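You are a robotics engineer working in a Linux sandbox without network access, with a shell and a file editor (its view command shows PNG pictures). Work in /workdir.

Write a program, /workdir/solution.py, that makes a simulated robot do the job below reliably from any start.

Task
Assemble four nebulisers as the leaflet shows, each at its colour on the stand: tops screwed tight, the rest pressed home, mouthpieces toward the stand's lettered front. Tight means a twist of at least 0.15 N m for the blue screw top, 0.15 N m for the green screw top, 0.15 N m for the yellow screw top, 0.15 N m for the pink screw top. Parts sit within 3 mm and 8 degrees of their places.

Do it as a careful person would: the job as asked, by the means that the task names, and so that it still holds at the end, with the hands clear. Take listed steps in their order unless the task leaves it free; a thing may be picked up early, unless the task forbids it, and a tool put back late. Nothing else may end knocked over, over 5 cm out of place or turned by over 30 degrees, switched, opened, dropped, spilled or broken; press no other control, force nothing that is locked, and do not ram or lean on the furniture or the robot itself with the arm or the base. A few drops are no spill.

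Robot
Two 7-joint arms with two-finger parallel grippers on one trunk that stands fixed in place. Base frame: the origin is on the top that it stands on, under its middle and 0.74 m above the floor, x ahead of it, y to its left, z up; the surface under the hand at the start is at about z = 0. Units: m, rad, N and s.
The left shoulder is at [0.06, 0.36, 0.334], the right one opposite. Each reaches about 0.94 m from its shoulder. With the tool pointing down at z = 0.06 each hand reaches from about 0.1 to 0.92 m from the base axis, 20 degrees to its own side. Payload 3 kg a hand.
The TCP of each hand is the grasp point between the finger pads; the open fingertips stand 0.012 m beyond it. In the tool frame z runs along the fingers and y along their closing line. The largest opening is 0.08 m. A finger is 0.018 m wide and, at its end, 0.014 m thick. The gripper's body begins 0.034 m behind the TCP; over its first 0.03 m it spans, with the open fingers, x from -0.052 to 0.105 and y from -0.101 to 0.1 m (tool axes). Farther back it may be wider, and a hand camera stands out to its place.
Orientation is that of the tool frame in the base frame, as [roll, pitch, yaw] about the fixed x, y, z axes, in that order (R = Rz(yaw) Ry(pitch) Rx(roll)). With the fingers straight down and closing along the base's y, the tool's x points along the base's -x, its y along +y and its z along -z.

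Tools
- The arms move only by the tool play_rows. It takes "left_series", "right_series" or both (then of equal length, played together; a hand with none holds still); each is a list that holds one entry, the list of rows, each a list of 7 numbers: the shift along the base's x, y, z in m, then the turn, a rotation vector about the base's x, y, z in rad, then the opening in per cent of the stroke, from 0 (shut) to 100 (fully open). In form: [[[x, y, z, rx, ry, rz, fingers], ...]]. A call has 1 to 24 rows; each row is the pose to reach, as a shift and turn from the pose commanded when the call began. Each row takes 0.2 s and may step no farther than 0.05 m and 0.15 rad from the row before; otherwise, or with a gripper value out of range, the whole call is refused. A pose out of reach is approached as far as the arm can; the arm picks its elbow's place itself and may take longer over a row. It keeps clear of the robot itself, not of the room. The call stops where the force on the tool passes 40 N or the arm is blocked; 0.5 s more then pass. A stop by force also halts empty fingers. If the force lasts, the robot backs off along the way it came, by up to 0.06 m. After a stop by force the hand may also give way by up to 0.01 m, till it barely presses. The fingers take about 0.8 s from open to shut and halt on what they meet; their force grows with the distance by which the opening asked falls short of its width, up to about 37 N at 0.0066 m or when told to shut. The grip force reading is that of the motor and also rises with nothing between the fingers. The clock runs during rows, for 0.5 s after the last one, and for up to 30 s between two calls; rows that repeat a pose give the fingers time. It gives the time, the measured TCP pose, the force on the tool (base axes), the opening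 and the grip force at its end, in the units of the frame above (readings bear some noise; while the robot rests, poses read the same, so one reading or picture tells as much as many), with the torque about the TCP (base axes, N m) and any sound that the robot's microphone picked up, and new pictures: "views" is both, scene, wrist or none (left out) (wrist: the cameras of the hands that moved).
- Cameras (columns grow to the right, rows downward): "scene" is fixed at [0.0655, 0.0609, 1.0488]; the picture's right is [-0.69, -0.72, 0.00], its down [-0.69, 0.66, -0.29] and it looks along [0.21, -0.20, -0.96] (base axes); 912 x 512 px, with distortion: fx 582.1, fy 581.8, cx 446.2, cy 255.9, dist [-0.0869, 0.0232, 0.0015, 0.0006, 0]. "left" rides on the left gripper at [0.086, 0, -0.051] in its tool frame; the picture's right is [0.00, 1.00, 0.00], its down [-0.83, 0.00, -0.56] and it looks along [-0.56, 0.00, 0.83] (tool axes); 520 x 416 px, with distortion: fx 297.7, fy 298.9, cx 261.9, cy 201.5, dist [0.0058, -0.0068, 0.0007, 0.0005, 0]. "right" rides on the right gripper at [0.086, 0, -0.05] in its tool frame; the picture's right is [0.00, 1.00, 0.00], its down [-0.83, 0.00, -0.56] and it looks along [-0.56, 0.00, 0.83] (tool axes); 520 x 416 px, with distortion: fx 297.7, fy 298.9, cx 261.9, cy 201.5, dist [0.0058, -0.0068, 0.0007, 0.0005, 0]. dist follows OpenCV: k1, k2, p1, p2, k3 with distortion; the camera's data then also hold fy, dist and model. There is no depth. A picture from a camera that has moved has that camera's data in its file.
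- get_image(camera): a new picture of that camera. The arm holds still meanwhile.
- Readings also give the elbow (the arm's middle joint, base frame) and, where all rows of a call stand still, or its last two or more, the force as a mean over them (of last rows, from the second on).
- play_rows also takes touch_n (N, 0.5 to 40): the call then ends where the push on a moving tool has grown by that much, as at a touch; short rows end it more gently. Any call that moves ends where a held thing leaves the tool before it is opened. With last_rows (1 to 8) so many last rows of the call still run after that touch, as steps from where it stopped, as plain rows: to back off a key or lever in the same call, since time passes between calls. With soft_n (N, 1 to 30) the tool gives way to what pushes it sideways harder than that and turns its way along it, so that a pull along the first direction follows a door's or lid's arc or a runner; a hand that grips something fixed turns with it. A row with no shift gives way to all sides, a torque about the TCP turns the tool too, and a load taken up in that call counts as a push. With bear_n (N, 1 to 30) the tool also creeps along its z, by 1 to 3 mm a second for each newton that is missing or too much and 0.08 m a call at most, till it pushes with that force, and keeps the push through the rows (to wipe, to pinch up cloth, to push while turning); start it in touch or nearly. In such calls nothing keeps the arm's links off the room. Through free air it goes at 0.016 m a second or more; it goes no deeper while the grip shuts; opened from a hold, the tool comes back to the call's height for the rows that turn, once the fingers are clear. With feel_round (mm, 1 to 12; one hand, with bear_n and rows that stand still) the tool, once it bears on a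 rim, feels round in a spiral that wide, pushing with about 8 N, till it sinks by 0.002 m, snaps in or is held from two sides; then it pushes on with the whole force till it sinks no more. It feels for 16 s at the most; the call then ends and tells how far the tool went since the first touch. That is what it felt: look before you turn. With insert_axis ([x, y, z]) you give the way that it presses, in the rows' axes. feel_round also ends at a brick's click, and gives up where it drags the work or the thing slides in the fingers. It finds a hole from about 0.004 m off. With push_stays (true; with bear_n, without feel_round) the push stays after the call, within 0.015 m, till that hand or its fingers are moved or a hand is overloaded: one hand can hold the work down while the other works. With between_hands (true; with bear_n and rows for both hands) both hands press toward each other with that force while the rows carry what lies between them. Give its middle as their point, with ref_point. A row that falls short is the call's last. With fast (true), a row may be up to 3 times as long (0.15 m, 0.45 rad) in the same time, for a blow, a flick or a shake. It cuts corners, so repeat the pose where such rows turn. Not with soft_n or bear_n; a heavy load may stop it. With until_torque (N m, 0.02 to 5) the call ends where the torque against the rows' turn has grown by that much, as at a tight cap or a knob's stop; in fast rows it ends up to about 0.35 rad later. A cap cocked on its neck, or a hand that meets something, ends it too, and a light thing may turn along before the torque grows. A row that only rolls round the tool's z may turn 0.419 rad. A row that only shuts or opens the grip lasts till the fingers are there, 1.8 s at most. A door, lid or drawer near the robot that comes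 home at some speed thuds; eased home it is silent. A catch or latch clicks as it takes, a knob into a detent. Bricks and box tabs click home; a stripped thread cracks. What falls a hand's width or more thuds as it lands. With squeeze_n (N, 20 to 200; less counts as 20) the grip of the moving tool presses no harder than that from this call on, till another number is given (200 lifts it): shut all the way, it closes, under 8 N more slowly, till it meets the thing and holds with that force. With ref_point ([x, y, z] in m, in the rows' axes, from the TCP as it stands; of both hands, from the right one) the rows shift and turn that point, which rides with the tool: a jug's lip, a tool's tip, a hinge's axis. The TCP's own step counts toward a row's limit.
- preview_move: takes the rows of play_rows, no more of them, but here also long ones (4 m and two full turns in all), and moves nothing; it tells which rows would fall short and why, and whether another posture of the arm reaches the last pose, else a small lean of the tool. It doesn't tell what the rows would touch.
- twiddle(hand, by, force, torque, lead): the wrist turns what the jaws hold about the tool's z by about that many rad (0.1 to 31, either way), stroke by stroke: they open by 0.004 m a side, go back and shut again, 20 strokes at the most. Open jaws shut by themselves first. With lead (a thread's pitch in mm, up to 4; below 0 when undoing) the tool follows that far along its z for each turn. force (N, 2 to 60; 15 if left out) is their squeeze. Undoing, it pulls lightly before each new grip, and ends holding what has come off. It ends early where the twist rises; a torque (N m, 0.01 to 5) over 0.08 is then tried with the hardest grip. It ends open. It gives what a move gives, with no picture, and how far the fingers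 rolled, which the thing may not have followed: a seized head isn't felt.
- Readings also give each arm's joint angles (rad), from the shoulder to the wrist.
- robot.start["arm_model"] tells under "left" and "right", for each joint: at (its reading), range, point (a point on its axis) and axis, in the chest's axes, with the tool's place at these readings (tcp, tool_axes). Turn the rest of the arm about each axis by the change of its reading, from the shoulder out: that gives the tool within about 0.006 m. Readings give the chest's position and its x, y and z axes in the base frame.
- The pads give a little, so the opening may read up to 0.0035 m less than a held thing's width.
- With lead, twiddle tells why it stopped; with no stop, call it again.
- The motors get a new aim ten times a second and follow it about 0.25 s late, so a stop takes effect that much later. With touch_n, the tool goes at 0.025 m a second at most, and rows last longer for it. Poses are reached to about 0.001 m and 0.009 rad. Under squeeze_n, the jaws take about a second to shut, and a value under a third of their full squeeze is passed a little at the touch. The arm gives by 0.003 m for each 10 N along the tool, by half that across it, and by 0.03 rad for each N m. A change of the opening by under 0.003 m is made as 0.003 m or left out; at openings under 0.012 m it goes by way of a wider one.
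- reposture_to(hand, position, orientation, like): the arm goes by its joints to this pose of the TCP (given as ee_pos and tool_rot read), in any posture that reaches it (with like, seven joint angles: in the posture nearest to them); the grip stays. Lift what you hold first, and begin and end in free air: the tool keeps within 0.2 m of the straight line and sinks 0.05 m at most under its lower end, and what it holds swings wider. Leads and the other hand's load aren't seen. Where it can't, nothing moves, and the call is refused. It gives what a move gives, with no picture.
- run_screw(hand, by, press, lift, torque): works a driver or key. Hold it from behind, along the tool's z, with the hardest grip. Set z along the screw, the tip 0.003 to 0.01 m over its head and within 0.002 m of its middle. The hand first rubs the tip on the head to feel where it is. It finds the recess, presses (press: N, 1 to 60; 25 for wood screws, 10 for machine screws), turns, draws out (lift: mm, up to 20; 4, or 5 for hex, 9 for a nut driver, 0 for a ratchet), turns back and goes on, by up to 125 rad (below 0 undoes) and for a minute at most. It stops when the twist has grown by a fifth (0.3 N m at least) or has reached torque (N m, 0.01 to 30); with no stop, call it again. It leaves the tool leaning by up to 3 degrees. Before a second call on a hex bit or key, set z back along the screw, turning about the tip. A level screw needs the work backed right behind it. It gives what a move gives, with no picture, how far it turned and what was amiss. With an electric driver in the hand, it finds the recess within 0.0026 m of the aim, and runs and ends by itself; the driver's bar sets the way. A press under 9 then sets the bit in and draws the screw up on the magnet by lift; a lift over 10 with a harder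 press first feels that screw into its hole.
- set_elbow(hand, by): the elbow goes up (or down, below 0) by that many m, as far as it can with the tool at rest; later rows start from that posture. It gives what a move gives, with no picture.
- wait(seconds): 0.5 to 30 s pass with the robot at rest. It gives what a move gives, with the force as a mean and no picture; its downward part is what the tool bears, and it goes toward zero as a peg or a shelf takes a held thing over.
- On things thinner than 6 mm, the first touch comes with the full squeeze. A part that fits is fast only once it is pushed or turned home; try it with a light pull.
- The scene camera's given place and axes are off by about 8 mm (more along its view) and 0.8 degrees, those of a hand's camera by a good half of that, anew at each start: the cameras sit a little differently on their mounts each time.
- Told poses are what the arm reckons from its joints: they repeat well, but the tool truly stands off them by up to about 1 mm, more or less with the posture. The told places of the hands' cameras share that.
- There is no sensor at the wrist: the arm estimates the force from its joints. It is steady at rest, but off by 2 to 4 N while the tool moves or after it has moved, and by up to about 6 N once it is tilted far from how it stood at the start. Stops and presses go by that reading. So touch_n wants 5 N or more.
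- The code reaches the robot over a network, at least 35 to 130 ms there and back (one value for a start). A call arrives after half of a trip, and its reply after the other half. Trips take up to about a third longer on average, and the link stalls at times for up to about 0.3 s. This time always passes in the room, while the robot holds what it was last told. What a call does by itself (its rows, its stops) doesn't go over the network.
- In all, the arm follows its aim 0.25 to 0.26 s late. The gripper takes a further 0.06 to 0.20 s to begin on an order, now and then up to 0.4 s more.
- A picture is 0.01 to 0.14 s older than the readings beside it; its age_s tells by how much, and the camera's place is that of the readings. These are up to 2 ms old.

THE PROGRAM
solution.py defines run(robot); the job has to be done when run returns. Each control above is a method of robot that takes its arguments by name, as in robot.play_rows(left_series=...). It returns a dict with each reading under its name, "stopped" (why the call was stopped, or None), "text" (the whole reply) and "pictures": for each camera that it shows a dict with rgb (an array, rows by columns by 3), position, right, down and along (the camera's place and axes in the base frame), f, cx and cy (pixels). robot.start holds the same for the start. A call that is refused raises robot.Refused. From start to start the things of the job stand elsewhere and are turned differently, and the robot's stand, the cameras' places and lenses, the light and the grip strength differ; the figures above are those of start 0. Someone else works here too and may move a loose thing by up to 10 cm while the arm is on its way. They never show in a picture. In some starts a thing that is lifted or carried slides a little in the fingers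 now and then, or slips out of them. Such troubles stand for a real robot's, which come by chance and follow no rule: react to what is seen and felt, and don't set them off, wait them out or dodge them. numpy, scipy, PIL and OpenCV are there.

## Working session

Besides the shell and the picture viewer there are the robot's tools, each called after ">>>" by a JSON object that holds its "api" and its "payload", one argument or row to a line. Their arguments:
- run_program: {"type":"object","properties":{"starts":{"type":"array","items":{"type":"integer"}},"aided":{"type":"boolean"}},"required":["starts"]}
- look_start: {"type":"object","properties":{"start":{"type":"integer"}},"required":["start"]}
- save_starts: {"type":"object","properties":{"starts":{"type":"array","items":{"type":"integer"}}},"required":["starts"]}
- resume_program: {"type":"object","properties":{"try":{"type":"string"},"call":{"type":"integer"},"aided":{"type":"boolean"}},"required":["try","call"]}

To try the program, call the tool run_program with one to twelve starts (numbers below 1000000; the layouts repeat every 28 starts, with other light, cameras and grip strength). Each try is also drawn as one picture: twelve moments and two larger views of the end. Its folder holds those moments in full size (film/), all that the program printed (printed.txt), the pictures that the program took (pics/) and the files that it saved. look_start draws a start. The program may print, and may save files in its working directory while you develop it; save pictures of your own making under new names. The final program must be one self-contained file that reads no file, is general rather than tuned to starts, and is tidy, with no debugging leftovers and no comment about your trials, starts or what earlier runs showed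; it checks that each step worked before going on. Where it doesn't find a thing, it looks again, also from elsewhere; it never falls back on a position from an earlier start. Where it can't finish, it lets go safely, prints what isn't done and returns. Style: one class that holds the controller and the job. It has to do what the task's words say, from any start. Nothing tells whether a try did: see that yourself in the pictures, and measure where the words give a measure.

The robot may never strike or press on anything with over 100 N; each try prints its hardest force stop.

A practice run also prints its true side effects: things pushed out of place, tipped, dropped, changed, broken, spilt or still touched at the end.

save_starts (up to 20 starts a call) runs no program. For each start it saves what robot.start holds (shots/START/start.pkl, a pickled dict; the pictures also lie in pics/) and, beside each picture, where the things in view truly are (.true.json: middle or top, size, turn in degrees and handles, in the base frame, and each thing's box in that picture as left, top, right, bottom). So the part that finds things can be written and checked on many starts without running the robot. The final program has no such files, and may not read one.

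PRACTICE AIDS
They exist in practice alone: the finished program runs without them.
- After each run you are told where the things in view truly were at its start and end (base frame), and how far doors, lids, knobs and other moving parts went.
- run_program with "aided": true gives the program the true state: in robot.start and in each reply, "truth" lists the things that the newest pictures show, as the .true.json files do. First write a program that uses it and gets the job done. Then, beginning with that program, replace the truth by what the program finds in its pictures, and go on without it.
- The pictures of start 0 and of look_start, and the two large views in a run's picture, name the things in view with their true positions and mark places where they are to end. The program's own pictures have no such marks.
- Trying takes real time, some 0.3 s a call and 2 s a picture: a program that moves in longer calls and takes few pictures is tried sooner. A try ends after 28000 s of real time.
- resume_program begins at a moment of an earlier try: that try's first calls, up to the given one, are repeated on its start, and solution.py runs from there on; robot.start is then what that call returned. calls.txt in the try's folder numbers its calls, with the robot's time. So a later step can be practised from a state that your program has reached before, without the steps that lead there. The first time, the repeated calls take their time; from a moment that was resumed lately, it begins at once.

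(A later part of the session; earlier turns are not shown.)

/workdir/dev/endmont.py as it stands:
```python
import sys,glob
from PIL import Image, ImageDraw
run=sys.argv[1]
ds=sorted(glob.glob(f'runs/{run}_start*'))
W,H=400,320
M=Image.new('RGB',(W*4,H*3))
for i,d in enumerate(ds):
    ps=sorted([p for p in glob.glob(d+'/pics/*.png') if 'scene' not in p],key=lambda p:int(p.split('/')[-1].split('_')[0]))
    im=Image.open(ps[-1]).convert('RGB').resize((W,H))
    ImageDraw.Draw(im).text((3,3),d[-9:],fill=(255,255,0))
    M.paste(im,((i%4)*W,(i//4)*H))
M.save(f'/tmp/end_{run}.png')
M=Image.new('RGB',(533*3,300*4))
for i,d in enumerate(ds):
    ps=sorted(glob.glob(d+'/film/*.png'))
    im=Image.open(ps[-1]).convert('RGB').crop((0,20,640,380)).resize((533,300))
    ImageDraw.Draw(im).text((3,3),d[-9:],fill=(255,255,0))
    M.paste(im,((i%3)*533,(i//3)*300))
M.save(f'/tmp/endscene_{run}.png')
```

View /tmp/end_046.png

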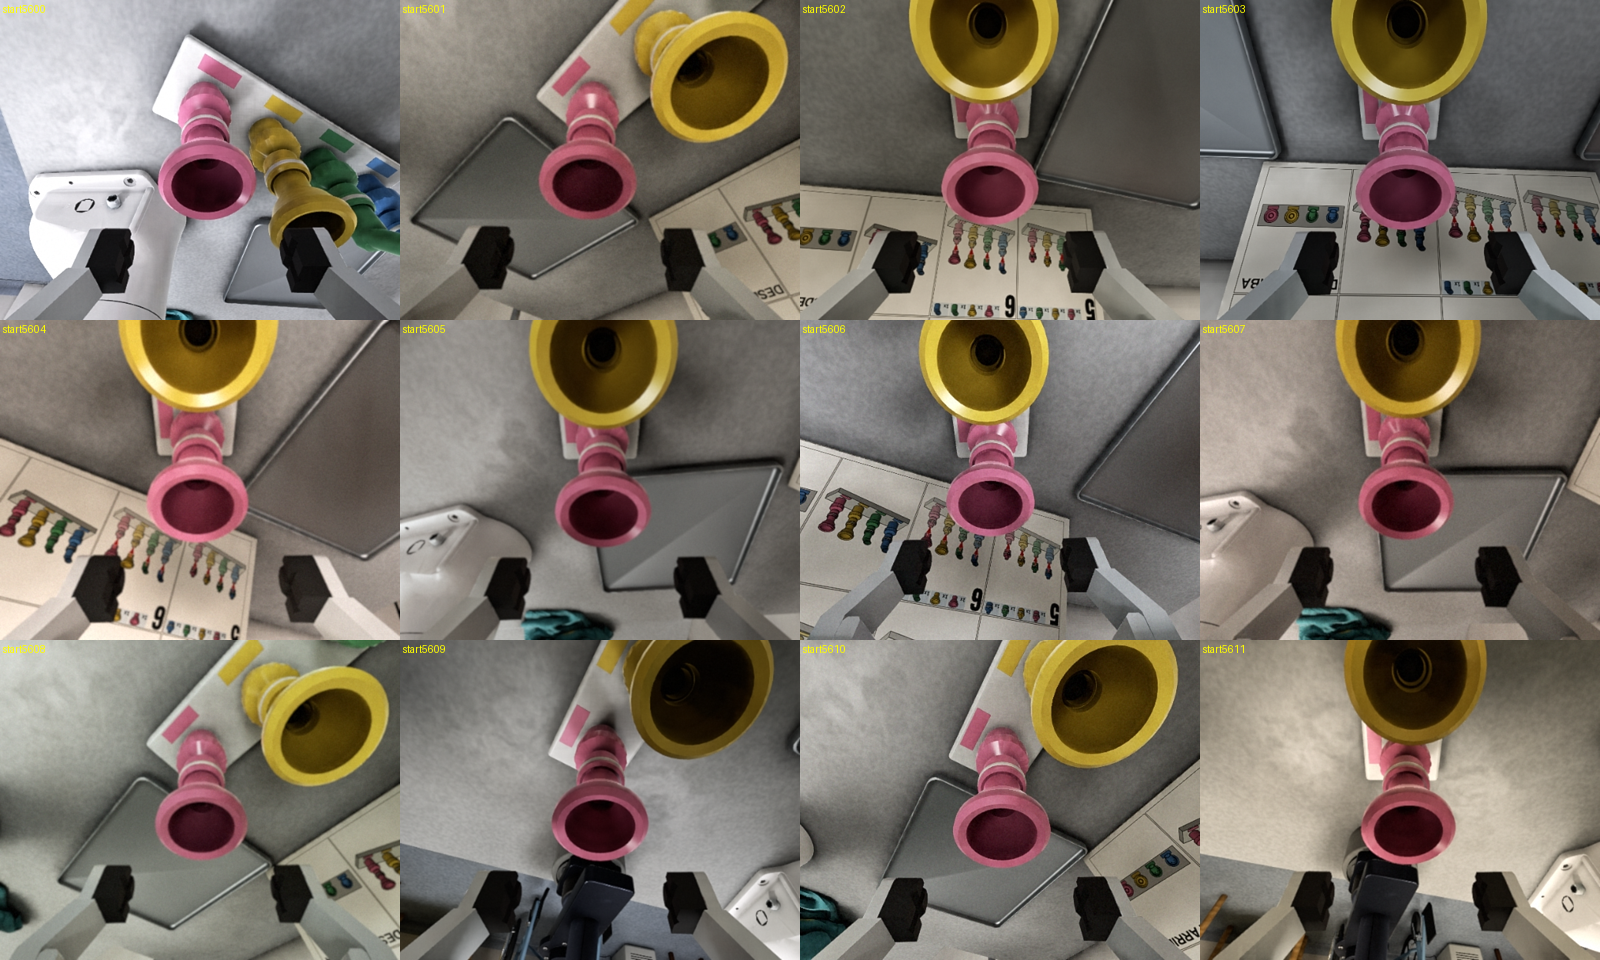

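View /tmp/endscene_046.png

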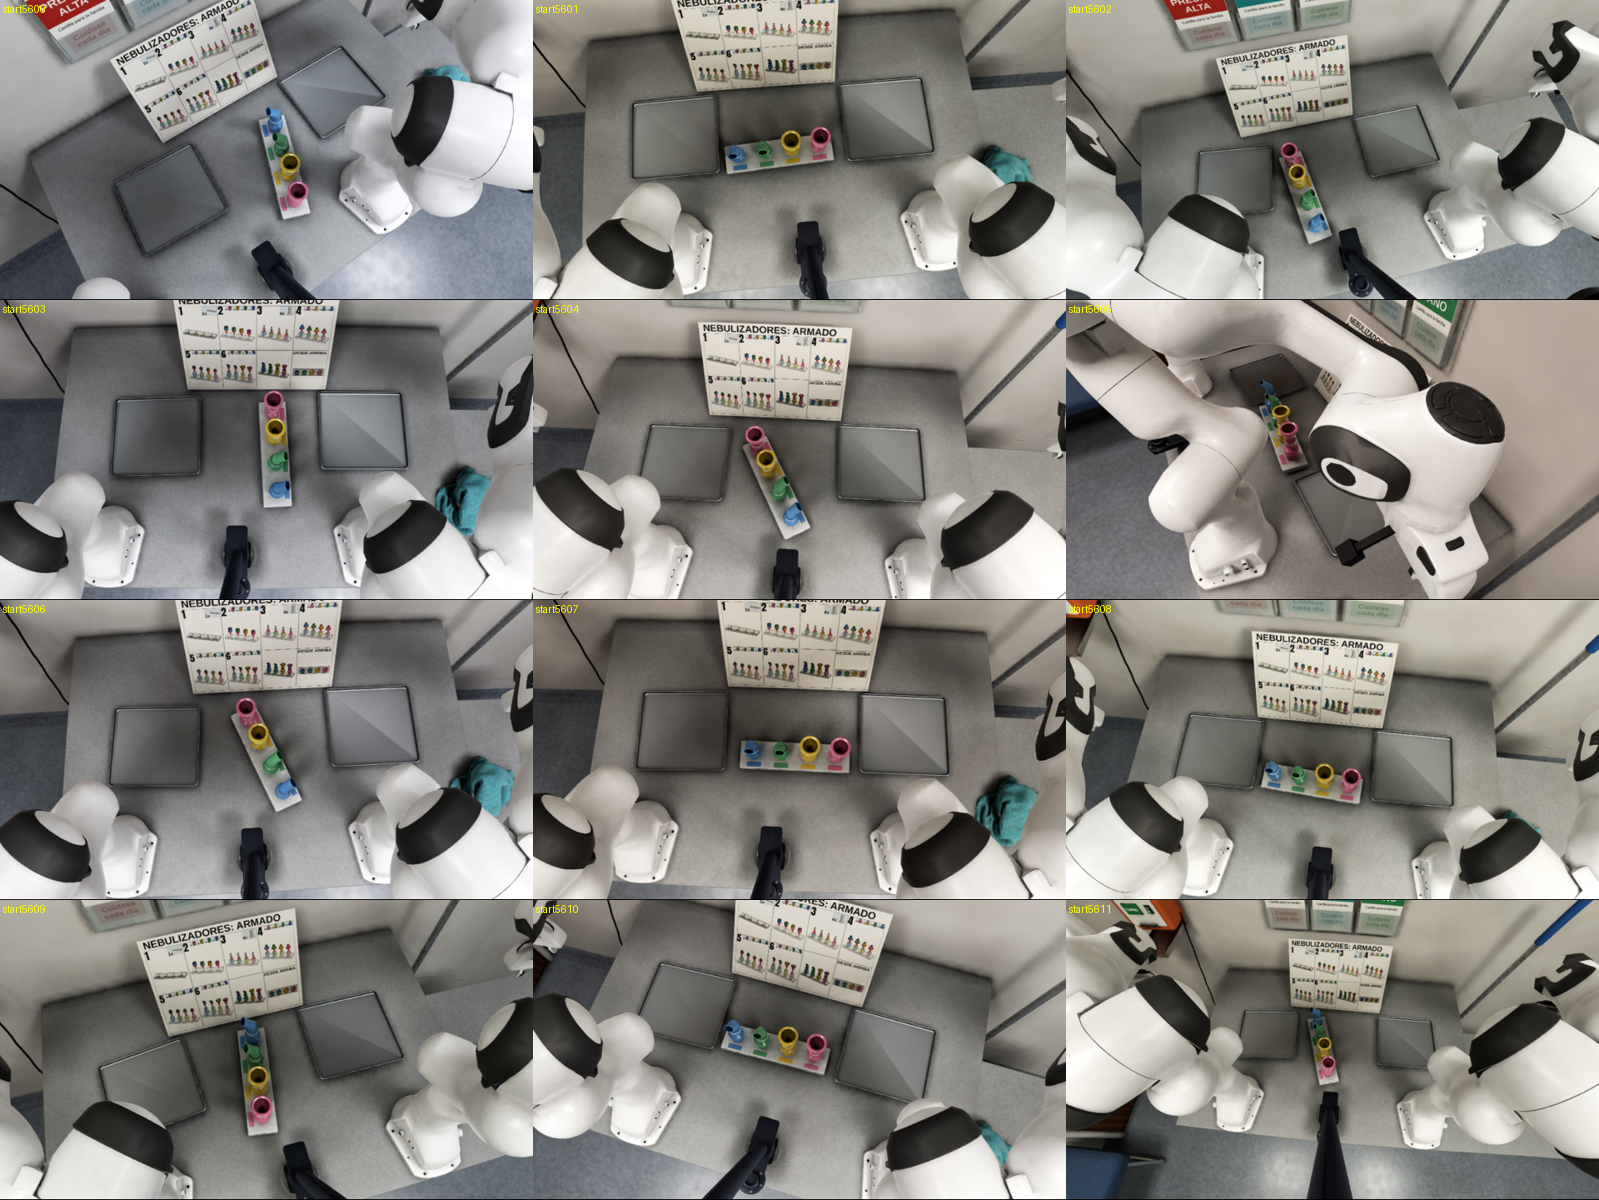

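```bash
cd /workdir && ls runs/046_start5600 | head; head -5 runs/046_start5600/calls.txt | cut -c1-250; for s in 5600 5601 5605 5606; do echo == $s; grep -n -i "stop\|force" runs/046_start$s/calls.txt | grep -v -i "twiddle" | cut -c1-250 | head -8; done; grep -n "met something" -B25 -A10 solution.py | sed -n 1,120p
```

```text
calls.txt
film
film.png
pics
printed.txt
solution.py
1 2.4 s play_rows
2 3.5 s play_rows
3 4.3 s play_rows
4 6.5 s reposture_to
5 7.6 s wait
== 5600
== 5601
== 5605
== 5606
1407-        seen = self.in_hand(view)
1408-        before, now = (self.project(view, skin_of(part)[:, :3]) for part in (view.held[0], seen))
1409-        slid = seen.score > 0.5 and length(now - before).max() > 5
1410-        if slid:
1411-            held.p, held.R, view.held = (seen.p - view.p) @ view.R, view.R.T @ seen.R, [seen]
1412-        return slid
1413-
1414-    def grip(self, way):
1415-        """Look closely at a part and take hold of it; return False if the way has to be planned anew."""
1416-        part, held, take, hand = way.part, way.held, way.take, way.held.hand
1417-        self.shunned.append((hand, take.p, take.R))
1418-        self.fingers(hand, take.opening)
1419-        if not self.travel(hand, take.q):
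1420-            return False
1421-        views = self.glances(hand)
1422-        for reach, within in ((0.01, 0.002), (0.003, 0.0005)):
1423-            if self.refit(views, part, reach) > 0.005:
1424-                self.shunned.pop()
1425-                return False
1426-            p, R = self.holding(held, part)
1427-            above = max(0.01, skin_of(part)[:, 2].max() + 0.022 - p[2])
1428-            if not self.move(hand, p + above * UP, turn("z", rotvec(R @ take.R.T)[2]) @ take.R, within):
1429-                return False
1430-            views += [self.look(hand)] if len(views) == 2 else []
1431-        if self.feel(hand, -above, 12, 0.003):
1432:            raise RuntimeError("the fingers met something on the way down")
1433-        self.fingers(hand, 0)
1434-        if abs(self.width(hand) - held.width) > 0.004 + 0.1 * held.width * held.fallen:
1435-            self.fingers(hand, take.opening)
1436-            raise RuntimeError("the fingers missed the part")
1437-        p, R = self.pose(hand)
1438-        foot, axis = (part.p - p) @ R, part.R[:, 2] @ R
1439-        # Closing, the fingers bring the part's axis into the plane midway between them, or square to it.
1440-        between = axis * ([0, 1, 0] if abs(axis[1]) > 0.7 else [1, 0, 1])
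1441-        between /= length(between)
1442-        held.p = (foot - axis * (foot @ axis)) * [1, 0, 1] + between * (foot @ axis)
--
1575-        raise RuntimeError("the part would not go on")
1576-
1577-    def tighten(self, top):
1578-        """Screw a top down by its skirt; tell whether the twist was reached."""
1579-        room = self.room(without=top)
1580-        height, width = SKIRT_GRIP
1581-        p, ways = top.p + height * UP, []
1582-        for yaw in YAWS:
1583-            sweep = [(p - THREAD * UP, tool(yaw - by)) for by in (0, 0.4, 0.8, 1.2)]
1584-            if min(self.hand_gap(*pose, width + 0.022, room) for pose in sweep) > 0.001:
1585-                for change, hand in enumerate(self.hands()):
1586-                    cost, q = self.chain(hand, [(p + 0.05 * UP, tool(yaw)), sweep[0], sweep[-1]], room)
1587-                    # An arm that is folded up close to its shoulder doesn't keep the tool on the screw's axis.
1588-                    folded = np.clip(20 * (0.39 - length((p - SHOULDER[hand])[:2])), 0, 1.2)
1589-                    ways.append((cost + folded + change / 4 + self.dislike(hand, p, tool(yaw)), q, hand, yaw))
1590-        cost, q, hand, yaw = min(ways, key=lambda way: way[0], default=[np.inf] * 4)
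1591-        if not np.isfinite(cost):
1592-            raise RuntimeError("a top is out of reach for screwing")
1593-        self.shunned.append((hand, p, tool(yaw)))
1594-        self.fingers(hand, width + 0.014)
1595-        self.go(hand, q)
1596-        self.refit(self.glances(hand), top, 0.005)
1597-        p = top.p + height * top.R[:, 2]
1598-        self.reach(hand, p + 0.02 * UP, tool(yaw))
1599-        if self.feel(hand, -0.02, 12, 0.003):
1600:            raise RuntimeError("the fingers met something on the way down")
1601-        for _ in range(14):
1602-            stopped = self.call("twiddle", hand=hand, by=1.0, force=20, torque=TWIST, lead=1000 * THREAD)
1603-            self.opening[hand] = self.width(hand)
1604-            if stopped:
1605-                break
1606-            p[2] = max(self.pose(hand)[0][2], SEATS["top"] + height - 0.001)
1607-            self.reach(hand, p, tool(yaw))
1608-        self.rise(hand, 0.06)
1609-        return "torque asked for" in (stopped or "")
1610-
```

>>> {"api": "run_program", "payload": {
  "starts": [5612,5613,5614,5615,5616,5617,5618,5619,5620,5621,5622,5623]
}}

```text
start 5612: the program ran to its end; ended at 1467 s after 851 calls; force stops 1, the hardest at 46 N; side effects: none; picture: runs/047_start5612/film.png
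truly, at the start (base frame, m): nebuliser stand middle [0.264, -0.018, 0.017], turned -178.0 degrees; jet cone middle [0.223, -0.341, 0.019], turned 157.0 degrees; jet cone middle [0.27, 0.452, 0.023], turned -96.0 degrees; jet cone middle [0.355, -0.355, 0.023], turned -90.0 degrees; jet cone middle [0.333, 0.326, 0.023], turned -96.0 degrees; blue nebuliser cup middle [0.339, 0.386, 0.025], turned -96.0 degrees; blue screw top middle [0.413, 0.378, 0.024], turned -96.0 degrees; blue valve chamber middle [0.43, -0.175, 0.024], turned -90.0 degrees; blue mouthpiece middle [0.251, 0.334, 0.03], turned -96.0 degrees; green nebuliser cup middle [0.355, -0.235, 0.025], turned -90.0 degrees; green screw top middle [0.43, -0.295, 0.024], turned -90.0 degrees; green valve chamber middle [0.327, 0.266, 0.024], turned -96.0 degrees; green mouthpiece middle [0.273, -0.175, 0.03], turned -90.0 degrees; yellow nebuliser cup middle [0.407, 0.319, 0.025], turned -96.0 degrees; yellow screw top middle [0.264, 0.393, 0.024], turned -96.0 degrees; yellow valve chamber middle [0.355, -0.175, 0.024], turned -90.0 degrees
truly, at the end (base frame, m): nebuliser stand middle [0.262, -0.019, 0.017], turned -178.0 degrees; blue screw top middle [0.376, -0.018, 0.072], turned 13.0 degrees; blue valve chamber middle [0.376, -0.018, 0.097], turned 91.0 degrees; blue mouthpiece middle [0.376, -0.011, 0.13], turned -178.0 degrees; green screw top middle [0.3, -0.02, 0.072], turned 156.0 degrees; green valve chamber middle [0.3, -0.02, 0.097], turned 179.0 degrees; green mouthpiece middle [0.3, -0.013, 0.13], turned -179.0 degrees; yellow screw top middle [0.224, -0.022, 0.072], turned 95.0 degrees; yellow valve chamber middle [0.224, -0.022, 0.097], turned -91.0 degrees; yellow infant mask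 middle [0.224, -0.022, 0.127], turned 79.0 degrees; pink screw top middle [0.148, -0.025, 0.072], turned -162.0 degrees; pink valve chamber middle [0.148, -0.025, 0.097], turned -126.0 degrees; pink infant mask middle [0.148, -0.025, 0.127], turned 85.0 degrees; teal pyjama top middle [0.14, -0.564, 0.031], its own corners (two of the hem, then the upper outer ends) [[0.07, -0.567, 0.002], [0.131, -0.566, 0.002], [0.17, -0.661, 0.001], [0.083, -0.484, 0.005]], the middle of its top edge [0.224, -0.563, 0.003], 19% lying open; washed parts tray middle [0.336, 0.356, 0.007], turned -96.0 degrees

start 5613: the program ran to its end; ended at 1768 s after 977 calls; force stops 0; side effects: none; picture: runs/047_start5613/film.png
truly, at the start (base frame, m): nebuliser stand middle [0.287, -0.043, 0.017], turned -90.0 degrees; jet cone middle [0.173, -0.467, 0.019], turned -156.0 degrees; jet cone middle [0.249, 0.365, 0.023], turned -84.0 degrees; jet cone middle [0.355, -0.455, 0.023], turned -90.0 degrees; jet cone middle [0.337, 0.255, 0.023], turned -84.0 degrees; blue nebuliser cup middle [0.331, 0.314, 0.025], turned -84.0 degrees; blue screw top middle [0.405, 0.323, 0.024], turned -84.0 degrees; blue valve chamber middle [0.43, -0.275, 0.024], turned -90.0 degrees; blue mouthpiece middle [0.255, 0.245, 0.03], turned -84.0 degrees; green nebuliser cup middle [0.355, -0.335, 0.025], turned -90.0 degrees; green screw top middle [0.43, -0.395, 0.024], turned -90.0 degrees; green valve chamber middle [0.344, 0.195, 0.024], turned -84.0 degrees; green mouthpiece middle [0.265, -0.268, 0.017], turned -52.0 degrees; yellow nebuliser cup middle [0.412, 0.263, 0.025], turned -84.0 degrees; yellow screw top middle [0.256, 0.306, 0.024], turned -84.0 degrees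; yellow valve chamber middle [0.355, -0.275, 0.024], turned -90.0 degrees
truly, at the end (base frame, m): nebuliser stand middle [0.286, -0.044, 0.017], turned -90.0 degrees; blue nebuliser cup middle [0.289, 0.07, 0.043], turned -142.0 degrees; blue screw top middle [0.289, 0.07, 0.072], turned 157.0 degrees; blue valve chamber middle [0.289, 0.07, 0.097], turned -136.0 degrees; blue mouthpiece middle [0.281, 0.07, 0.13], turned -90.0 degrees; green screw top middle [0.289, -0.006, 0.072], turned -178.0 degrees; green valve chamber middle [0.289, -0.006, 0.097], turned -173.0 degrees; green mouthpiece middle [0.281, -0.006, 0.13], turned -90.0 degrees; yellow screw top middle [0.288, -0.082, 0.072], turned -73.0 degrees; yellow valve chamber middle [0.288, -0.082, 0.097], turned -90.0 degrees; yellow infant mask middle [0.288, -0.082, 0.127], turned -165.0 degrees; pink nebuliser cup middle [0.288, -0.158, 0.043], turned -162.0 degrees; pink screw top middle [0.288, -0.158, 0.072], turned 144.0 degrees; pink valve chamber middle [0.288, -0.158, 0.097], turned -176.0 degrees; pink infant mask middle [0.288, -0.158, 0.127], turned -178.0 degrees; teal pyjama top middle [0.14, -0.664, 0.031], its own corners (two of the hem, then the upper outer ends) [[0.07, -0.667, 0.002], [0.131, -0.666, 0.002], [0.17, -0.761, 0.001], [0.083, -0.584, 0.005]], the middle of its top edge [0.224, -0.663, 0.003], 19% lying open
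blue cup: a part is not where it was

start 5614: the program ran to its end; ended at 1501 s after 876 calls; force stops 0; side effects: none; picture: runs/047_start5614/film.png
truly, at the start (base frame, m): nebuliser stand middle [0.285, -0.052, 0.017], turned -102.0 degrees; jet cone middle [0.206, -0.428, 0.019], turned 32.0 degrees; jet cone middle [0.253, 0.363, 0.023], turned -87.0 degrees; jet cone middle [0.355, -0.455, 0.023], turned -90.0 degrees; jet cone middle [0.335, 0.248, 0.023], turned -87.0 degrees; blue nebuliser cup middle [0.331, 0.308, 0.025], turned -87.0 degrees; blue screw top middle [0.406, 0.312, 0.024], turned -87.0 degrees; blue valve chamber middle [0.43, -0.275, 0.024], turned -90.0 degrees; blue mouthpiece middle [0.253, 0.243, 0.03], turned -87.0 degrees; green nebuliser cup middle [0.355, -0.335, 0.025], turned -90.0 degrees; green screw top middle [0.43, -0.395, 0.024], turned -90.0 degrees; green valve chamber middle [0.338, 0.188, 0.024], turned -87.0 degrees; green mouthpiece middle [0.273, -0.275, 0.03], turned -90.0 degrees; yellow nebuliser cup middle [0.41, 0.252, 0.025], turned -87.0 degrees; yellow screw top middle [0.256, 0.303, 0.024], turned -87.0 degrees; yellow valve chamber middle [0.355, -0.275, 0.024], turned -90.0 degrees
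truly, at the end (base frame, m): nebuliser stand middle [0.283, -0.051, 0.017], turned -102.0 degrees; blue nebuliser cup middle [0.31, 0.06, 0.043], turned 158.0 degrees; blue screw top middle [0.31, 0.06, 0.072], turned 114.0 degrees; blue valve chamber middle [0.31, 0.06, 0.097], turned -133.0 degrees; blue mouthpiece middle [0.303, 0.061, 0.13], turned -102.0 degrees; green nebuliser cup middle [0.293, -0.015, 0.043], turned -20.0 degrees; green screw top middle [0.293, -0.014, 0.072], turned 158.0 degrees; green valve chamber middle [0.293, -0.014, 0.097], turned -143.0 degrees; green mouthpiece middle [0.286, -0.013, 0.13], turned -103.0 degrees; yellow nebuliser cup middle [0.277, -0.089, 0.043], turned 137.0 degrees; yellow screw top middle [0.277, -0.089, 0.072], turned -9.0 degrees; yellow valve chamber middle [0.277, -0.089, 0.097], turned -13.0 degrees; yellow infant mask middle [0.277, -0.089, 0.127], turned -163.0 degrees; pink nebuliser cup middle [0.261, -0.163, 0.043], turned 106.0 degrees; pink screw top middle [0.261, -0.163, 0.072], turned 147.0 degrees; pink valve chamber middle [0.261, -0.163, 0.097], turned 171.0 degrees

start 5615: the program ran to its end; ended at 1532 s after 856 calls; force stops 0; side effects: none; picture: runs/047_start5615/film.png
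truly, at the start (base frame, m): nebuliser stand middle [0.291, 0.024, 0.017], turned 0.0 degrees; jet cone middle [0.251, -0.403, 0.023], turned 138.0 degrees; jet cone middle [0.267, 0.334, 0.023], turned -87.0 degrees; jet cone middle [0.355, -0.455, 0.023], turned -90.0 degrees; jet cone middle [0.347, 0.218, 0.023], turned -87.0 degrees; blue nebuliser cup middle [0.344, 0.278, 0.025], turned -87.0 degrees; blue screw top middle [0.419, 0.281, 0.024], turned -87.0 degrees; blue valve chamber middle [0.43, -0.275, 0.024], turned -90.0 degrees; blue mouthpiece middle [0.265, 0.214, 0.03], turned -87.0 degrees; green nebuliser cup middle [0.355, -0.335, 0.025], turned -90.0 degrees; green screw top middle [0.43, -0.395, 0.024], turned -90.0 degrees; green valve chamber middle [0.35, 0.158, 0.024], turned -87.0 degrees; green mouthpiece middle [0.273, -0.275, 0.03], turned -90.0 degrees; yellow nebuliser cup middle [0.422, 0.221, 0.025], turned -87.0 degrees; yellow screw top middle [0.27, 0.274, 0.024], turned -87.0 degrees; yellow valve chamber middle [0.355, -0.275, 0.024], turned -90.0 degrees
truly, at the end (base frame, m): nebuliser stand middle [0.29, 0.024, 0.017], turned 0.0 degrees; blue screw top middle [0.176, 0.026, 0.072], turned 56.0 degrees; blue valve chamber middle [0.176, 0.026, 0.097], turned -90.0 degrees; blue mouthpiece middle [0.176, 0.019, 0.13], turned 0.0 degrees; green screw top middle [0.252, 0.026, 0.072], turned -167.0 degrees; green valve chamber middle [0.252, 0.026, 0.097], turned -88.0 degrees; green mouthpiece middle [0.252, 0.018, 0.13], turned 0.0 degrees; yellow nebuliser cup middle [0.328, 0.026, 0.043], turned -131.0 degrees; yellow screw top middle [0.328, 0.026, 0.072], turned -130.0 degrees; yellow valve chamber middle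 [0.328, 0.026, 0.097], turned -45.0 degrees; yellow infant mask middle [0.328, 0.026, 0.127], turned -75.0 degrees; pink nebuliser cup middle [0.404, 0.026, 0.043], turned -169.0 degrees; pink screw top middle [0.404, 0.026, 0.072], turned -4.0 degrees; pink valve chamber middle [0.404, 0.026, 0.097], turned -88.0 degrees; pink infant mask middle [0.404, 0.026, 0.127], turned -87.0 degrees; teal pyjama top middle [0.14, -0.664, 0.031], its own corners (two of the hem, then the upper outer ends) [[0.07, -0.667, 0.002], [0.131, -0.666, 0.002], [0.17, -0.761, 0.001], [0.083, -0.584, 0.005]], the middle of its top edge [0.225, -0.663, 0.003], 19% lying open

start 5616: the program ran to its end; ended at 1515 s after 876 calls; force stops 0; side effects: none; picture: runs/047_start5616/film.png
truly, at the start (base frame, m): nebuliser stand middle [0.234, 0.066, 0.017], turned 18.0 degrees; jet cone middle [0.255, -0.358, 0.023], turned 100.0 degrees; jet cone middle [0.264, 0.415, 0.023], turned -91.0 degrees; jet cone middle [0.345, -0.416, 0.023], turned -91.0 degrees; jet cone middle [0.337, 0.294, 0.023], turned -91.0 degrees; blue nebuliser cup middle [0.338, 0.354, 0.025], turned -91.0 degrees; blue screw top middle [0.413, 0.353, 0.024], turned -91.0 degrees; blue valve chamber middle [0.423, -0.237, 0.024], turned -91.0 degrees; blue mouthpiece middle [0.254, 0.295, 0.03], turned -91.0 degrees; green nebuliser cup middle [0.347, -0.296, 0.025], turned -91.0 degrees; green screw top middle [0.421, -0.357, 0.024], turned -91.0 degrees; green valve chamber middle [0.336, 0.234, 0.024], turned -91.0 degrees; green mouthpiece middle [0.266, -0.235, 0.03], turned -91.0 degrees; yellow nebuliser cup middle [0.412, 0.293, 0.025], turned -91.0 degrees; yellow screw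 top middle [0.263, 0.355, 0.024], turned -91.0 degrees; yellow valve chamber middle [0.348, -0.236, 0.024], turned -91.0 degrees
truly, at the end (base frame, m): nebuliser stand middle [0.234, 0.066, 0.017], turned 18.0 degrees; blue screw top middle [0.125, 0.033, 0.072], turned 71.0 degrees; blue valve chamber middle [0.125, 0.033, 0.097], turned 2.0 degrees; blue mouthpiece middle [0.127, 0.026, 0.13], turned 18.0 degrees; green screw top middle [0.197, 0.056, 0.072], turned -113.0 degrees; green valve chamber middle [0.197, 0.056, 0.097], turned -148.0 degrees; green mouthpiece middle [0.2, 0.049, 0.13], turned 18.0 degrees; yellow screw top middle [0.27, 0.079, 0.072], turned -64.0 degrees; yellow valve chamber middle [0.27, 0.079, 0.097], turned -29.0 degrees; yellow infant mask middle [0.27, 0.079, 0.127], turned -29.0 degrees; pink nebuliser cup middle [0.342, 0.103, 0.043], turned 61.0 degrees; pink screw top middle [0.342, 0.103, 0.072], turned -44.0 degrees; pink valve chamber middle [0.342, 0.103, 0.097], turned -74.0 degrees; pink infant mask middle [0.342, 0.103, 0.127], turned -74.0 degrees; teal pyjama top middle [0.14, -0.614, 0.031], its own corners (two of the hem, then the upper outer ends) [[0.07, -0.617, 0.002], [0.131, -0.616, 0.002], [0.17, -0.711, 0.001], [0.083, -0.534, 0.005]], the middle of its top edge [0.224, -0.613, 0.003], 19% lying open; rinsed parts tray middle [0.347, -0.326, 0.007], turned -91.0 degrees
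blue cup: a part is not where it was

start 5617: the program ran to its end; ended at 1725 s after 969 calls; force stops 1, the hardest at 49 N; side effects: none; picture: runs/047_start5617/film.png
truly, at the start (base frame, m): nebuliser stand middle [0.236, -0.052, 0.017], turned 137.0 degrees; jet cone middle [0.28, -0.41, 0.023], turned -94.0 degrees; jet cone middle [0.256, 0.37, 0.023], turned -84.0 degrees; jet cone middle [0.355, -0.455, 0.023], turned -90.0 degrees; jet cone middle [0.344, 0.259, 0.023], turned -84.0 degrees; blue nebuliser cup middle [0.337, 0.318, 0.025], turned -84.0 degrees; blue screw top middle [0.412, 0.326, 0.024], turned -84.0 degrees; blue valve chamber middle [0.43, -0.275, 0.024], turned -90.0 degrees; blue mouthpiece middle [0.262, 0.25, 0.03], turned -84.0 degrees; green nebuliser cup middle [0.355, -0.335, 0.025], turned -90.0 degrees; green screw top middle [0.43, -0.395, 0.024], turned -90.0 degrees; green valve chamber middle [0.35, 0.199, 0.024], turned -84.0 degrees; green mouthpiece middle [0.273, -0.275, 0.03], turned -90.0 degrees; yellow nebuliser cup middle [0.418, 0.267, 0.025], turned -84.0 degrees; yellow screw top middle [0.263, 0.31, 0.024], turned -84.0 degrees; yellow valve chamber middle [0.355, -0.275, 0.024], turned -90.0 degrees
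truly, at the end (base frame, m): nebuliser stand middle [0.235, -0.053, 0.017], turned 137.0 degrees; blue nebuliser cup middle [0.317, -0.133, 0.043], turned -173.0 degrees; blue screw top middle [0.317, -0.133, 0.072], turned 84.0 degrees; blue valve chamber middle [0.317, -0.133, 0.097], turned 47.0 degrees; blue mouthpiece middle [0.322, -0.127, 0.13], turned 136.0 degrees; green nebuliser cup middle [0.262, -0.081, 0.043], turned -69.0 degrees; green screw top middle [0.262, -0.081, 0.072], turned 19.0 degrees; green valve chamber middle [0.262, -0.081, 0.097], turned 98.0 degrees; green mouthpiece middle [0.267, -0.075, 0.13], turned 136.0 degrees; yellow nebuliser cup middle [0.206, -0.029, 0.043], turned 47.0 degrees; yellow screw top middle [0.206, -0.029, 0.072], turned -35.0 degrees; yellow valve chamber middle [0.206, -0.029, 0.097], turned -13.0 degrees; yellow infant mask middle [0.206, -0.029, 0.127], turned 46.0 degrees; pink nebuliser cup middle [0.151, 0.023, 0.043], turned -95.0 degrees; pink screw top middle [0.151, 0.023, 0.072], turned 126.0 degrees; pink valve chamber middle [0.151, 0.023, 0.097], turned -157.0 degrees
yellow cup: a part slipped out of the fingers

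start 5618: the program ran to its end; ended at 1607 s after 917 calls; force stops 1, the hardest at 40 N; side effects: none; picture: runs/047_start5618/film.png
truly, at the start (base frame, m): nebuliser stand middle [0.272, -0.002, 0.017], turned 176.0 degrees; jet cone middle [0.197, -0.447, 0.019], turned 175.0 degrees; jet cone middle [0.271, 0.348, 0.023], turned -93.0 degrees; jet cone middle [0.355, -0.455, 0.023], turned -90.0 degrees; jet cone middle [0.339, 0.223, 0.023], turned -93.0 degrees; blue nebuliser cup middle [0.343, 0.283, 0.025], turned -93.0 degrees; blue screw top middle [0.418, 0.279, 0.024], turned -93.0 degrees; blue valve chamber middle [0.43, -0.275, 0.024], turned -90.0 degrees; blue mouthpiece middle [0.257, 0.228, 0.03], turned -93.0 degrees; green nebuliser cup middle [0.355, -0.335, 0.025], turned -90.0 degrees; green screw top middle [0.43, -0.395, 0.024], turned -90.0 degrees; green valve chamber middle [0.336, 0.164, 0.024], turned -93.0 degrees; green mouthpiece middle [0.273, -0.275, 0.03], turned -90.0 degrees; yellow nebuliser cup middle [0.414, 0.219, 0.025], turned -93.0 degrees; yellow screw top middle [0.268, 0.288, 0.024], turned -93.0 degrees; yellow valve chamber middle [0.355, -0.275, 0.024], turned -90.0 degrees
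truly, at the end (base frame, m): nebuliser stand middle [0.271, -0.002, 0.017], turned 176.0 degrees; blue nebuliser cup middle [0.385, -0.013, 0.043], turned 62.0 degrees; blue screw top middle [0.385, -0.013, 0.072], turned 55.0 degrees; blue valve chamber middle [0.385, -0.013, 0.097], turned 85.0 degrees; blue mouthpiece middle [0.385, -0.005, 0.13], turned 175.0 degrees; green nebuliser cup middle [0.309, -0.007, 0.043], turned -26.0 degrees; green screw top middle [0.309, -0.007, 0.072], turned -101.0 degrees; green valve chamber middle [0.309, -0.007, 0.097], turned 158.0 degrees; green mouthpiece middle [0.309, 0.0, 0.13], turned 176.0 degrees; yellow nebuliser cup middle [0.233, -0.002, 0.043], turned 43.0 degrees; yellow screw top middle [0.233, -0.002, 0.072], turned 148.0 degrees; yellow valve chamber middle [0.233, -0.002, 0.097], turned 25.0 degrees; yellow infant mask middle [0.233, -0.002, 0.127], turned 86.0 degrees; pink nebuliser cup middle [0.157, 0.004, 0.043], turned 144.0 degrees; pink screw top middle [0.157, 0.004, 0.072], turned 77.0 degrees; pink valve chamber middle [0.157, 0.004, 0.097], turned -127.0 degrees
blue cup: a part is not where it was

start 5619: the program ran to its end; ended at 1467 s after 856 calls; force stops 0; side effects: none; picture: runs/047_start5619/film.png
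truly, at the start (base frame, m): nebuliser stand middle [0.279, 0.062, 0.017], turned -89.0 degrees; jet cone middle [0.261, -0.374, 0.023], turned -152.0 degrees; jet cone middle [0.28, 0.455, 0.023], turned -90.0 degrees; jet cone middle [0.355, -0.355, 0.023], turned -90.0 degrees; jet cone middle [0.355, 0.335, 0.023], turned -90.0 degrees; blue nebuliser cup middle [0.355, 0.395, 0.025], turned -90.0 degrees; blue screw top middle [0.43, 0.395, 0.024], turned -90.0 degrees; blue valve chamber middle [0.43, -0.175, 0.024], turned -90.0 degrees; blue mouthpiece middle [0.273, 0.335, 0.03], turned -90.0 degrees; green nebuliser cup middle [0.355, -0.235, 0.025], turned -90.0 degrees; green screw top middle [0.43, -0.295, 0.024], turned -90.0 degrees; green valve chamber middle [0.355, 0.275, 0.024], turned -90.0 degrees; green mouthpiece middle [0.273, -0.175, 0.03], turned -90.0 degrees; yellow nebuliser cup middle [0.43, 0.335, 0.025], turned -90.0 degrees; yellow screw top middle [0.28, 0.395, 0.024], turned -90.0 degrees; yellow valve chamber middle [0.355, -0.175, 0.024], turned -90.0 degrees
truly, at the end (base frame, m): nebuliser stand middle [0.278, 0.062, 0.017], turned -89.0 degrees; blue nebuliser cup middle [0.277, 0.176, 0.043], turned 177.0 degrees; blue screw top middle [0.277, 0.176, 0.072], turned -158.0 degrees; blue valve chamber middle [0.277, 0.176, 0.097], turned -118.0 degrees; blue mouthpiece middle [0.27, 0.176, 0.13], turned -88.0 degrees; green nebuliser cup middle [0.279, 0.1, 0.043], turned -41.0 degrees; green screw top middle [0.279, 0.1, 0.072], turned 175.0 degrees; green valve chamber middle [0.279, 0.1, 0.097], turned -178.0 degrees; green mouthpiece middle [0.271, 0.1, 0.13], turned -89.0 degrees; yellow nebuliser cup middle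 [0.281, 0.024, 0.043], turned 143.0 degrees; yellow screw top middle [0.281, 0.024, 0.072], turned -126.0 degrees; yellow valve chamber middle [0.281, 0.024, 0.097], turned -59.0 degrees; yellow infant mask middle [0.281, 0.024, 0.127], turned -89.0 degrees; pink nebuliser cup middle [0.282, -0.052, 0.043], turned -171.0 degrees; pink screw top middle [0.282, -0.052, 0.072], turned 137.0 degrees; pink valve chamber middle [0.282, -0.052, 0.097], turned -179.0 degrees

start 5620: the program ran to its end; ended at 1662 s after 931 calls; force stops 0; side effects: none; picture: runs/047_start5620/film.png
truly, at the start (base frame, m): nebuliser stand middle [0.286, -0.01, 0.017], turned -167.0 degrees; jet cone middle [0.263, -0.121, 0.019], turned 43.0 degrees; jet cone middle [0.268, 0.411, 0.023], turned -95.0 degrees; jet cone middle [0.355, -0.355, 0.023], turned -90.0 degrees; jet cone middle [0.332, 0.285, 0.023], turned -95.0 degrees; blue nebuliser cup middle [0.337, 0.344, 0.025], turned -95.0 degrees; blue screw top middle [0.412, 0.338, 0.024], turned -95.0 degrees; blue valve chamber middle [0.43, -0.175, 0.024], turned -90.0 degrees; blue mouthpiece middle [0.25, 0.292, 0.03], turned -95.0 degrees; green nebuliser cup middle [0.355, -0.235, 0.025], turned -90.0 degrees; green screw top middle [0.43, -0.295, 0.024], turned -90.0 degrees; green valve chamber middle [0.327, 0.225, 0.024], turned -95.0 degrees; green mouthpiece middle [0.273, -0.175, 0.03], turned -90.0 degrees; yellow nebuliser cup middle [0.407, 0.278, 0.025], turned -95.0 degrees; yellow screw top middle [0.263, 0.351, 0.024], turned -95.0 degrees; yellow valve chamber middle [0.355, -0.175, 0.024], turned -90.0 degrees
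truly, at the end (base frame, m): nebuliser stand middle [0.282, -0.008, 0.017], turned -166.0 degrees; blue nebuliser cup middle [0.393, 0.018, 0.043], turned 69.0 degrees; blue screw top middle [0.393, 0.018, 0.072], turned 54.0 degrees; blue valve chamber middle [0.393, 0.018, 0.097], turned -121.0 degrees; blue mouthpiece middle [0.392, 0.026, 0.13], turned -166.0 degrees; green nebuliser cup middle [0.32, 0.0, 0.043], turned -127.0 degrees; green screw top middle [0.32, 0.0, 0.072], turned 144.0 degrees; green valve chamber middle [0.32, 0.0, 0.097], turned -66.0 degrees; green mouthpiece middle [0.318, 0.007, 0.13], turned -167.0 degrees; yellow screw top middle [0.246, -0.019, 0.072], turned -66.0 degrees; yellow valve chamber middle [0.246, -0.019, 0.097], turned 180.0 degrees; yellow infant mask middle [0.246, -0.019, 0.127], turned -47.0 degrees; pink nebuliser cup middle [0.172, -0.037, 0.043], turned -98.0 degrees; pink screw top middle [0.172, -0.037, 0.072], turned -166.0 degrees; pink valve chamber middle [0.172, -0.037, 0.097], turned -81.0 degrees; pink infant mask middle [0.172, -0.037, 0.127], turned 99.0 degrees
yellow mask: a part is not where it was

start 5621: the program ran to its end; ended at 1609 s after 962 calls; force stops 0; side effects: none; picture: runs/047_start5621/film.png
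truly, at the start (base frame, m): nebuliser stand middle [0.287, 0.044, 0.017], turned -110.0 degrees; jet cone middle [0.189, -0.367, 0.019], turned 60.0 degrees; jet cone middle [0.265, 0.45, 0.023], turned -92.0 degrees; jet cone middle [0.355, -0.355, 0.023], turned -90.0 degrees; jet cone middle [0.336, 0.328, 0.023], turned -92.0 degrees; blue nebuliser cup middle [0.338, 0.387, 0.025], turned -92.0 degrees; blue screw top middle [0.412, 0.385, 0.024], turned -92.0 degrees; blue valve chamber middle [0.43, -0.175, 0.024], turned -90.0 degrees; blue mouthpiece middle [0.253, 0.33, 0.03], turned -92.0 degrees; green nebuliser cup middle [0.355, -0.235, 0.025], turned -90.0 degrees; green screw top middle [0.43, -0.295, 0.024], turned -90.0 degrees; green valve chamber middle [0.334, 0.268, 0.024], turned -92.0 degrees; green mouthpiece middle [0.273, -0.175, 0.03], turned -90.0 degrees; yellow nebuliser cup middle [0.41, 0.325, 0.025], turned -92.0 degrees; yellow screw top middle [0.263, 0.39, 0.024], turned -92.0 degrees; yellow valve chamber middle [0.355, -0.175, 0.024], turned -90.0 degrees
truly, at the end (base frame, m): nebuliser stand middle [0.286, 0.044, 0.017], turned -110.0 degrees; blue nebuliser cup middle [0.327, 0.151, 0.043], turned 132.0 degrees; blue screw top middle [0.327, 0.151, 0.072], turned 132.0 degrees; blue valve chamber middle [0.327, 0.151, 0.097], turned -126.0 degrees; blue mouthpiece middle [0.32, 0.153, 0.13], turned -110.0 degrees; green nebuliser cup middle [0.301, 0.079, 0.043], turned 149.0 degrees; green screw top middle [0.301, 0.079, 0.072], turned 163.0 degrees; green valve chamber middle [0.301, 0.079, 0.097], turned -170.0 degrees; green mouthpiece middle [0.294, 0.082, 0.13], turned -110.0 degrees; yellow nebuliser cup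 middle [0.275, 0.008, 0.043], turned 129.0 degrees; yellow screw top middle [0.275, 0.008, 0.072], turned 130.0 degrees; yellow valve chamber middle [0.275, 0.008, 0.097], turned -125.0 degrees; yellow infant mask middle [0.275, 0.008, 0.127], turned -125.0 degrees; pink nebuliser cup middle [0.249, -0.063, 0.043], turned -125.0 degrees; pink screw top middle [0.249, -0.063, 0.072], turned -28.0 degrees; pink valve chamber middle [0.249, -0.063, 0.097], turned -127.0 degrees
green top: a part is not where it was

start 5622: the program ran to its end; ended at 1708 s after 962 calls; force stops 0; side effects: none; picture: runs/047_start5622/film.png
truly, at the start (base frame, m): nebuliser stand middle [0.289, 0.068, 0.017], turned 29.0 degrees; jet cone middle [0.294, -0.335, 0.023], turned -153.0 degrees; jet cone middle [0.274, 0.457, 0.023], turned -94.0 degrees; jet cone middle [0.355, -0.355, 0.023], turned -90.0 degrees; jet cone middle [0.341, 0.332, 0.023], turned -94.0 degrees; blue nebuliser cup middle [0.345, 0.392, 0.025], turned -94.0 degrees; blue screw top middle [0.42, 0.387, 0.024], turned -94.0 degrees; blue valve chamber middle [0.43, -0.175, 0.024], turned -90.0 degrees; blue mouthpiece middle [0.259, 0.337, 0.03], turned -94.0 degrees; green nebuliser cup middle [0.355, -0.235, 0.025], turned -90.0 degrees; green screw top middle [0.43, -0.295, 0.024], turned -90.0 degrees; green valve chamber middle [0.338, 0.272, 0.024], turned -94.0 degrees; green mouthpiece middle [0.293, -0.159, 0.017], turned -56.0 degrees; yellow nebuliser cup middle [0.416, 0.327, 0.025], turned -94.0 degrees; yellow screw top middle [0.271, 0.397, 0.024], turned -94.0 degrees; yellow valve chamber middle [0.355, -0.175, 0.024], turned -90.0 degrees
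truly, at the end (base frame, m): nebuliser stand middle [0.289, 0.068, 0.017], turned 29.0 degrees; blue screw top middle [0.188, 0.015, 0.072], turned 53.0 degrees; blue valve chamber middle [0.188, 0.015, 0.097], turned -62.0 degrees; blue mouthpiece middle [0.192, 0.008, 0.13], turned 29.0 degrees; green screw top middle [0.254, 0.052, 0.072], turned -98.0 degrees; green valve chamber middle [0.254, 0.052, 0.097], turned -49.0 degrees; green mouthpiece middle [0.258, 0.045, 0.13], turned 29.0 degrees; yellow nebuliser cup middle [0.321, 0.089, 0.043], turned 89.0 degrees; yellow screw top middle [0.321, 0.089, 0.072], turned 164.0 degrees; yellow valve chamber middle [0.321, 0.089, 0.097], turned -61.0 degrees; yellow infant mask middle [0.321, 0.089, 0.127], turned -61.0 degrees; pink screw top middle [0.387, 0.126, 0.072], turned -70.0 degrees; pink valve chamber middle [0.387, 0.126, 0.097], turned -65.0 degrees; pink infant mask middle [0.387, 0.126, 0.127], turned -65.0 degrees; teal pyjama top middle [0.14, -0.564, 0.031], its own corners (two of the hem, then the upper outer ends) [[0.07, -0.567, 0.002], [0.131, -0.566, 0.002], [0.17, -0.661, 0.001], [0.083, -0.484, 0.005]], the middle of its top edge [0.224, -0.563, 0.003], 19% lying open; washed parts tray middle [0.343, 0.362, 0.007], turned -94.0 degrees
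blue mouthpiece: a part is not where it was

start 5623: the program ran to its end; ended at 1475 s after 882 calls; force stops 0; side effects: none; picture: runs/047_start5623/film.png
truly, at the start (base frame, m): nebuliser stand middle [0.277, 0.051, 0.017], turned 162.0 degrees; jet cone middle [0.254, -0.358, 0.023], turned -40.0 degrees; jet cone middle [0.273, 0.409, 0.023], turned -97.0 degrees; jet cone middle [0.355, -0.355, 0.023], turned -90.0 degrees; jet cone middle [0.334, 0.281, 0.023], turned -97.0 degrees; blue nebuliser cup middle [0.341, 0.341, 0.025], turned -97.0 degrees; blue screw top middle [0.415, 0.332, 0.024], turned -97.0 degrees; blue valve chamber middle [0.43, -0.175, 0.024], turned -90.0 degrees; blue mouthpiece middle [0.252, 0.291, 0.03], turned -97.0 degrees; green nebuliser cup middle [0.355, -0.235, 0.025], turned -90.0 degrees; green screw top middle [0.43, -0.295, 0.024], turned -90.0 degrees; green valve chamber middle [0.327, 0.222, 0.024], turned -97.0 degrees; green mouthpiece middle [0.273, -0.175, 0.03], turned -90.0 degrees; yellow nebuliser cup middle [0.408, 0.273, 0.025], turned -97.0 degrees; yellow screw top middle [0.266, 0.35, 0.024], turned -97.0 degrees; yellow valve chamber middle [0.355, -0.175, 0.024], turned -90.0 degrees
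truly, at the end (base frame, m): nebuliser stand middle [0.276, 0.051, 0.017], turned 161.0 degrees; blue nebuliser cup middle [0.384, 0.013, 0.043], turned -143.0 degrees; blue screw top middle [0.384, 0.013, 0.072], turned 36.0 degrees; blue valve chamber middle [0.384, 0.013, 0.097], turned 71.0 degrees; blue mouthpiece middle [0.386, 0.02, 0.13], turned 159.0 degrees; green nebuliser cup middle [0.312, 0.037, 0.043], turned -52.0 degrees; green screw top middle [0.312, 0.037, 0.072], turned 44.0 degrees; green valve chamber middle [0.312, 0.037, 0.097], turned 125.0 degrees; green mouthpiece middle [0.314, 0.044, 0.13], turned 160.0 degrees; yellow nebuliser cup middle [0.24, 0.061, 0.043], turned 47.0 degrees; yellow screw top middle [0.24, 0.061, 0.072], turned -57.0 degrees; yellow valve chamber middle [0.24, 0.061, 0.097], turned -154.0 degrees; yellow infant mask middle [0.24, 0.061, 0.127], turned 86.0 degrees; pink nebuliser cup middle [0.168, 0.086, 0.043], turned -135.0 degrees; pink screw top middle [0.168, 0.086, 0.072], turned -100.0 degrees; pink valve chamber middle [0.168, 0.086, 0.097], turned 139.0 degrees
```

```bash
cd /workdir && md5sum solution.py runs/047_start5612/solution.py && python3 dev/endmont.py 047 && for d in runs/047_*; do echo "$d: $(cat $d/printed.txt | tr '\n' '|')"; done; ls runs | tail -3
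```

```text
493c5bafa6b25b7658e153a9ed6de495  solution.py
493c5bafa6b25b7658e153a9ed6de495  runs/047_start5612/solution.py
runs/047_start5612: 
runs/047_start5613: blue cup: a part is not where it was|
runs/047_start5614: 
runs/047_start5615: 
runs/047_start5616: blue cup: a part is not where it was|
runs/047_start5617: yellow cup: a part slipped out of the fingers|
runs/047_start5618: blue cup: a part is not where it was|
runs/047_start5619: 
runs/047_start5620: yellow mask: a part is not where it was|
runs/047_start5621: green top: a part is not where it was|
runs/047_start5622: blue mouthpiece: a part is not where it was|
runs/047_start5623: 
047_start5621
047_start5622
047_start5623
```

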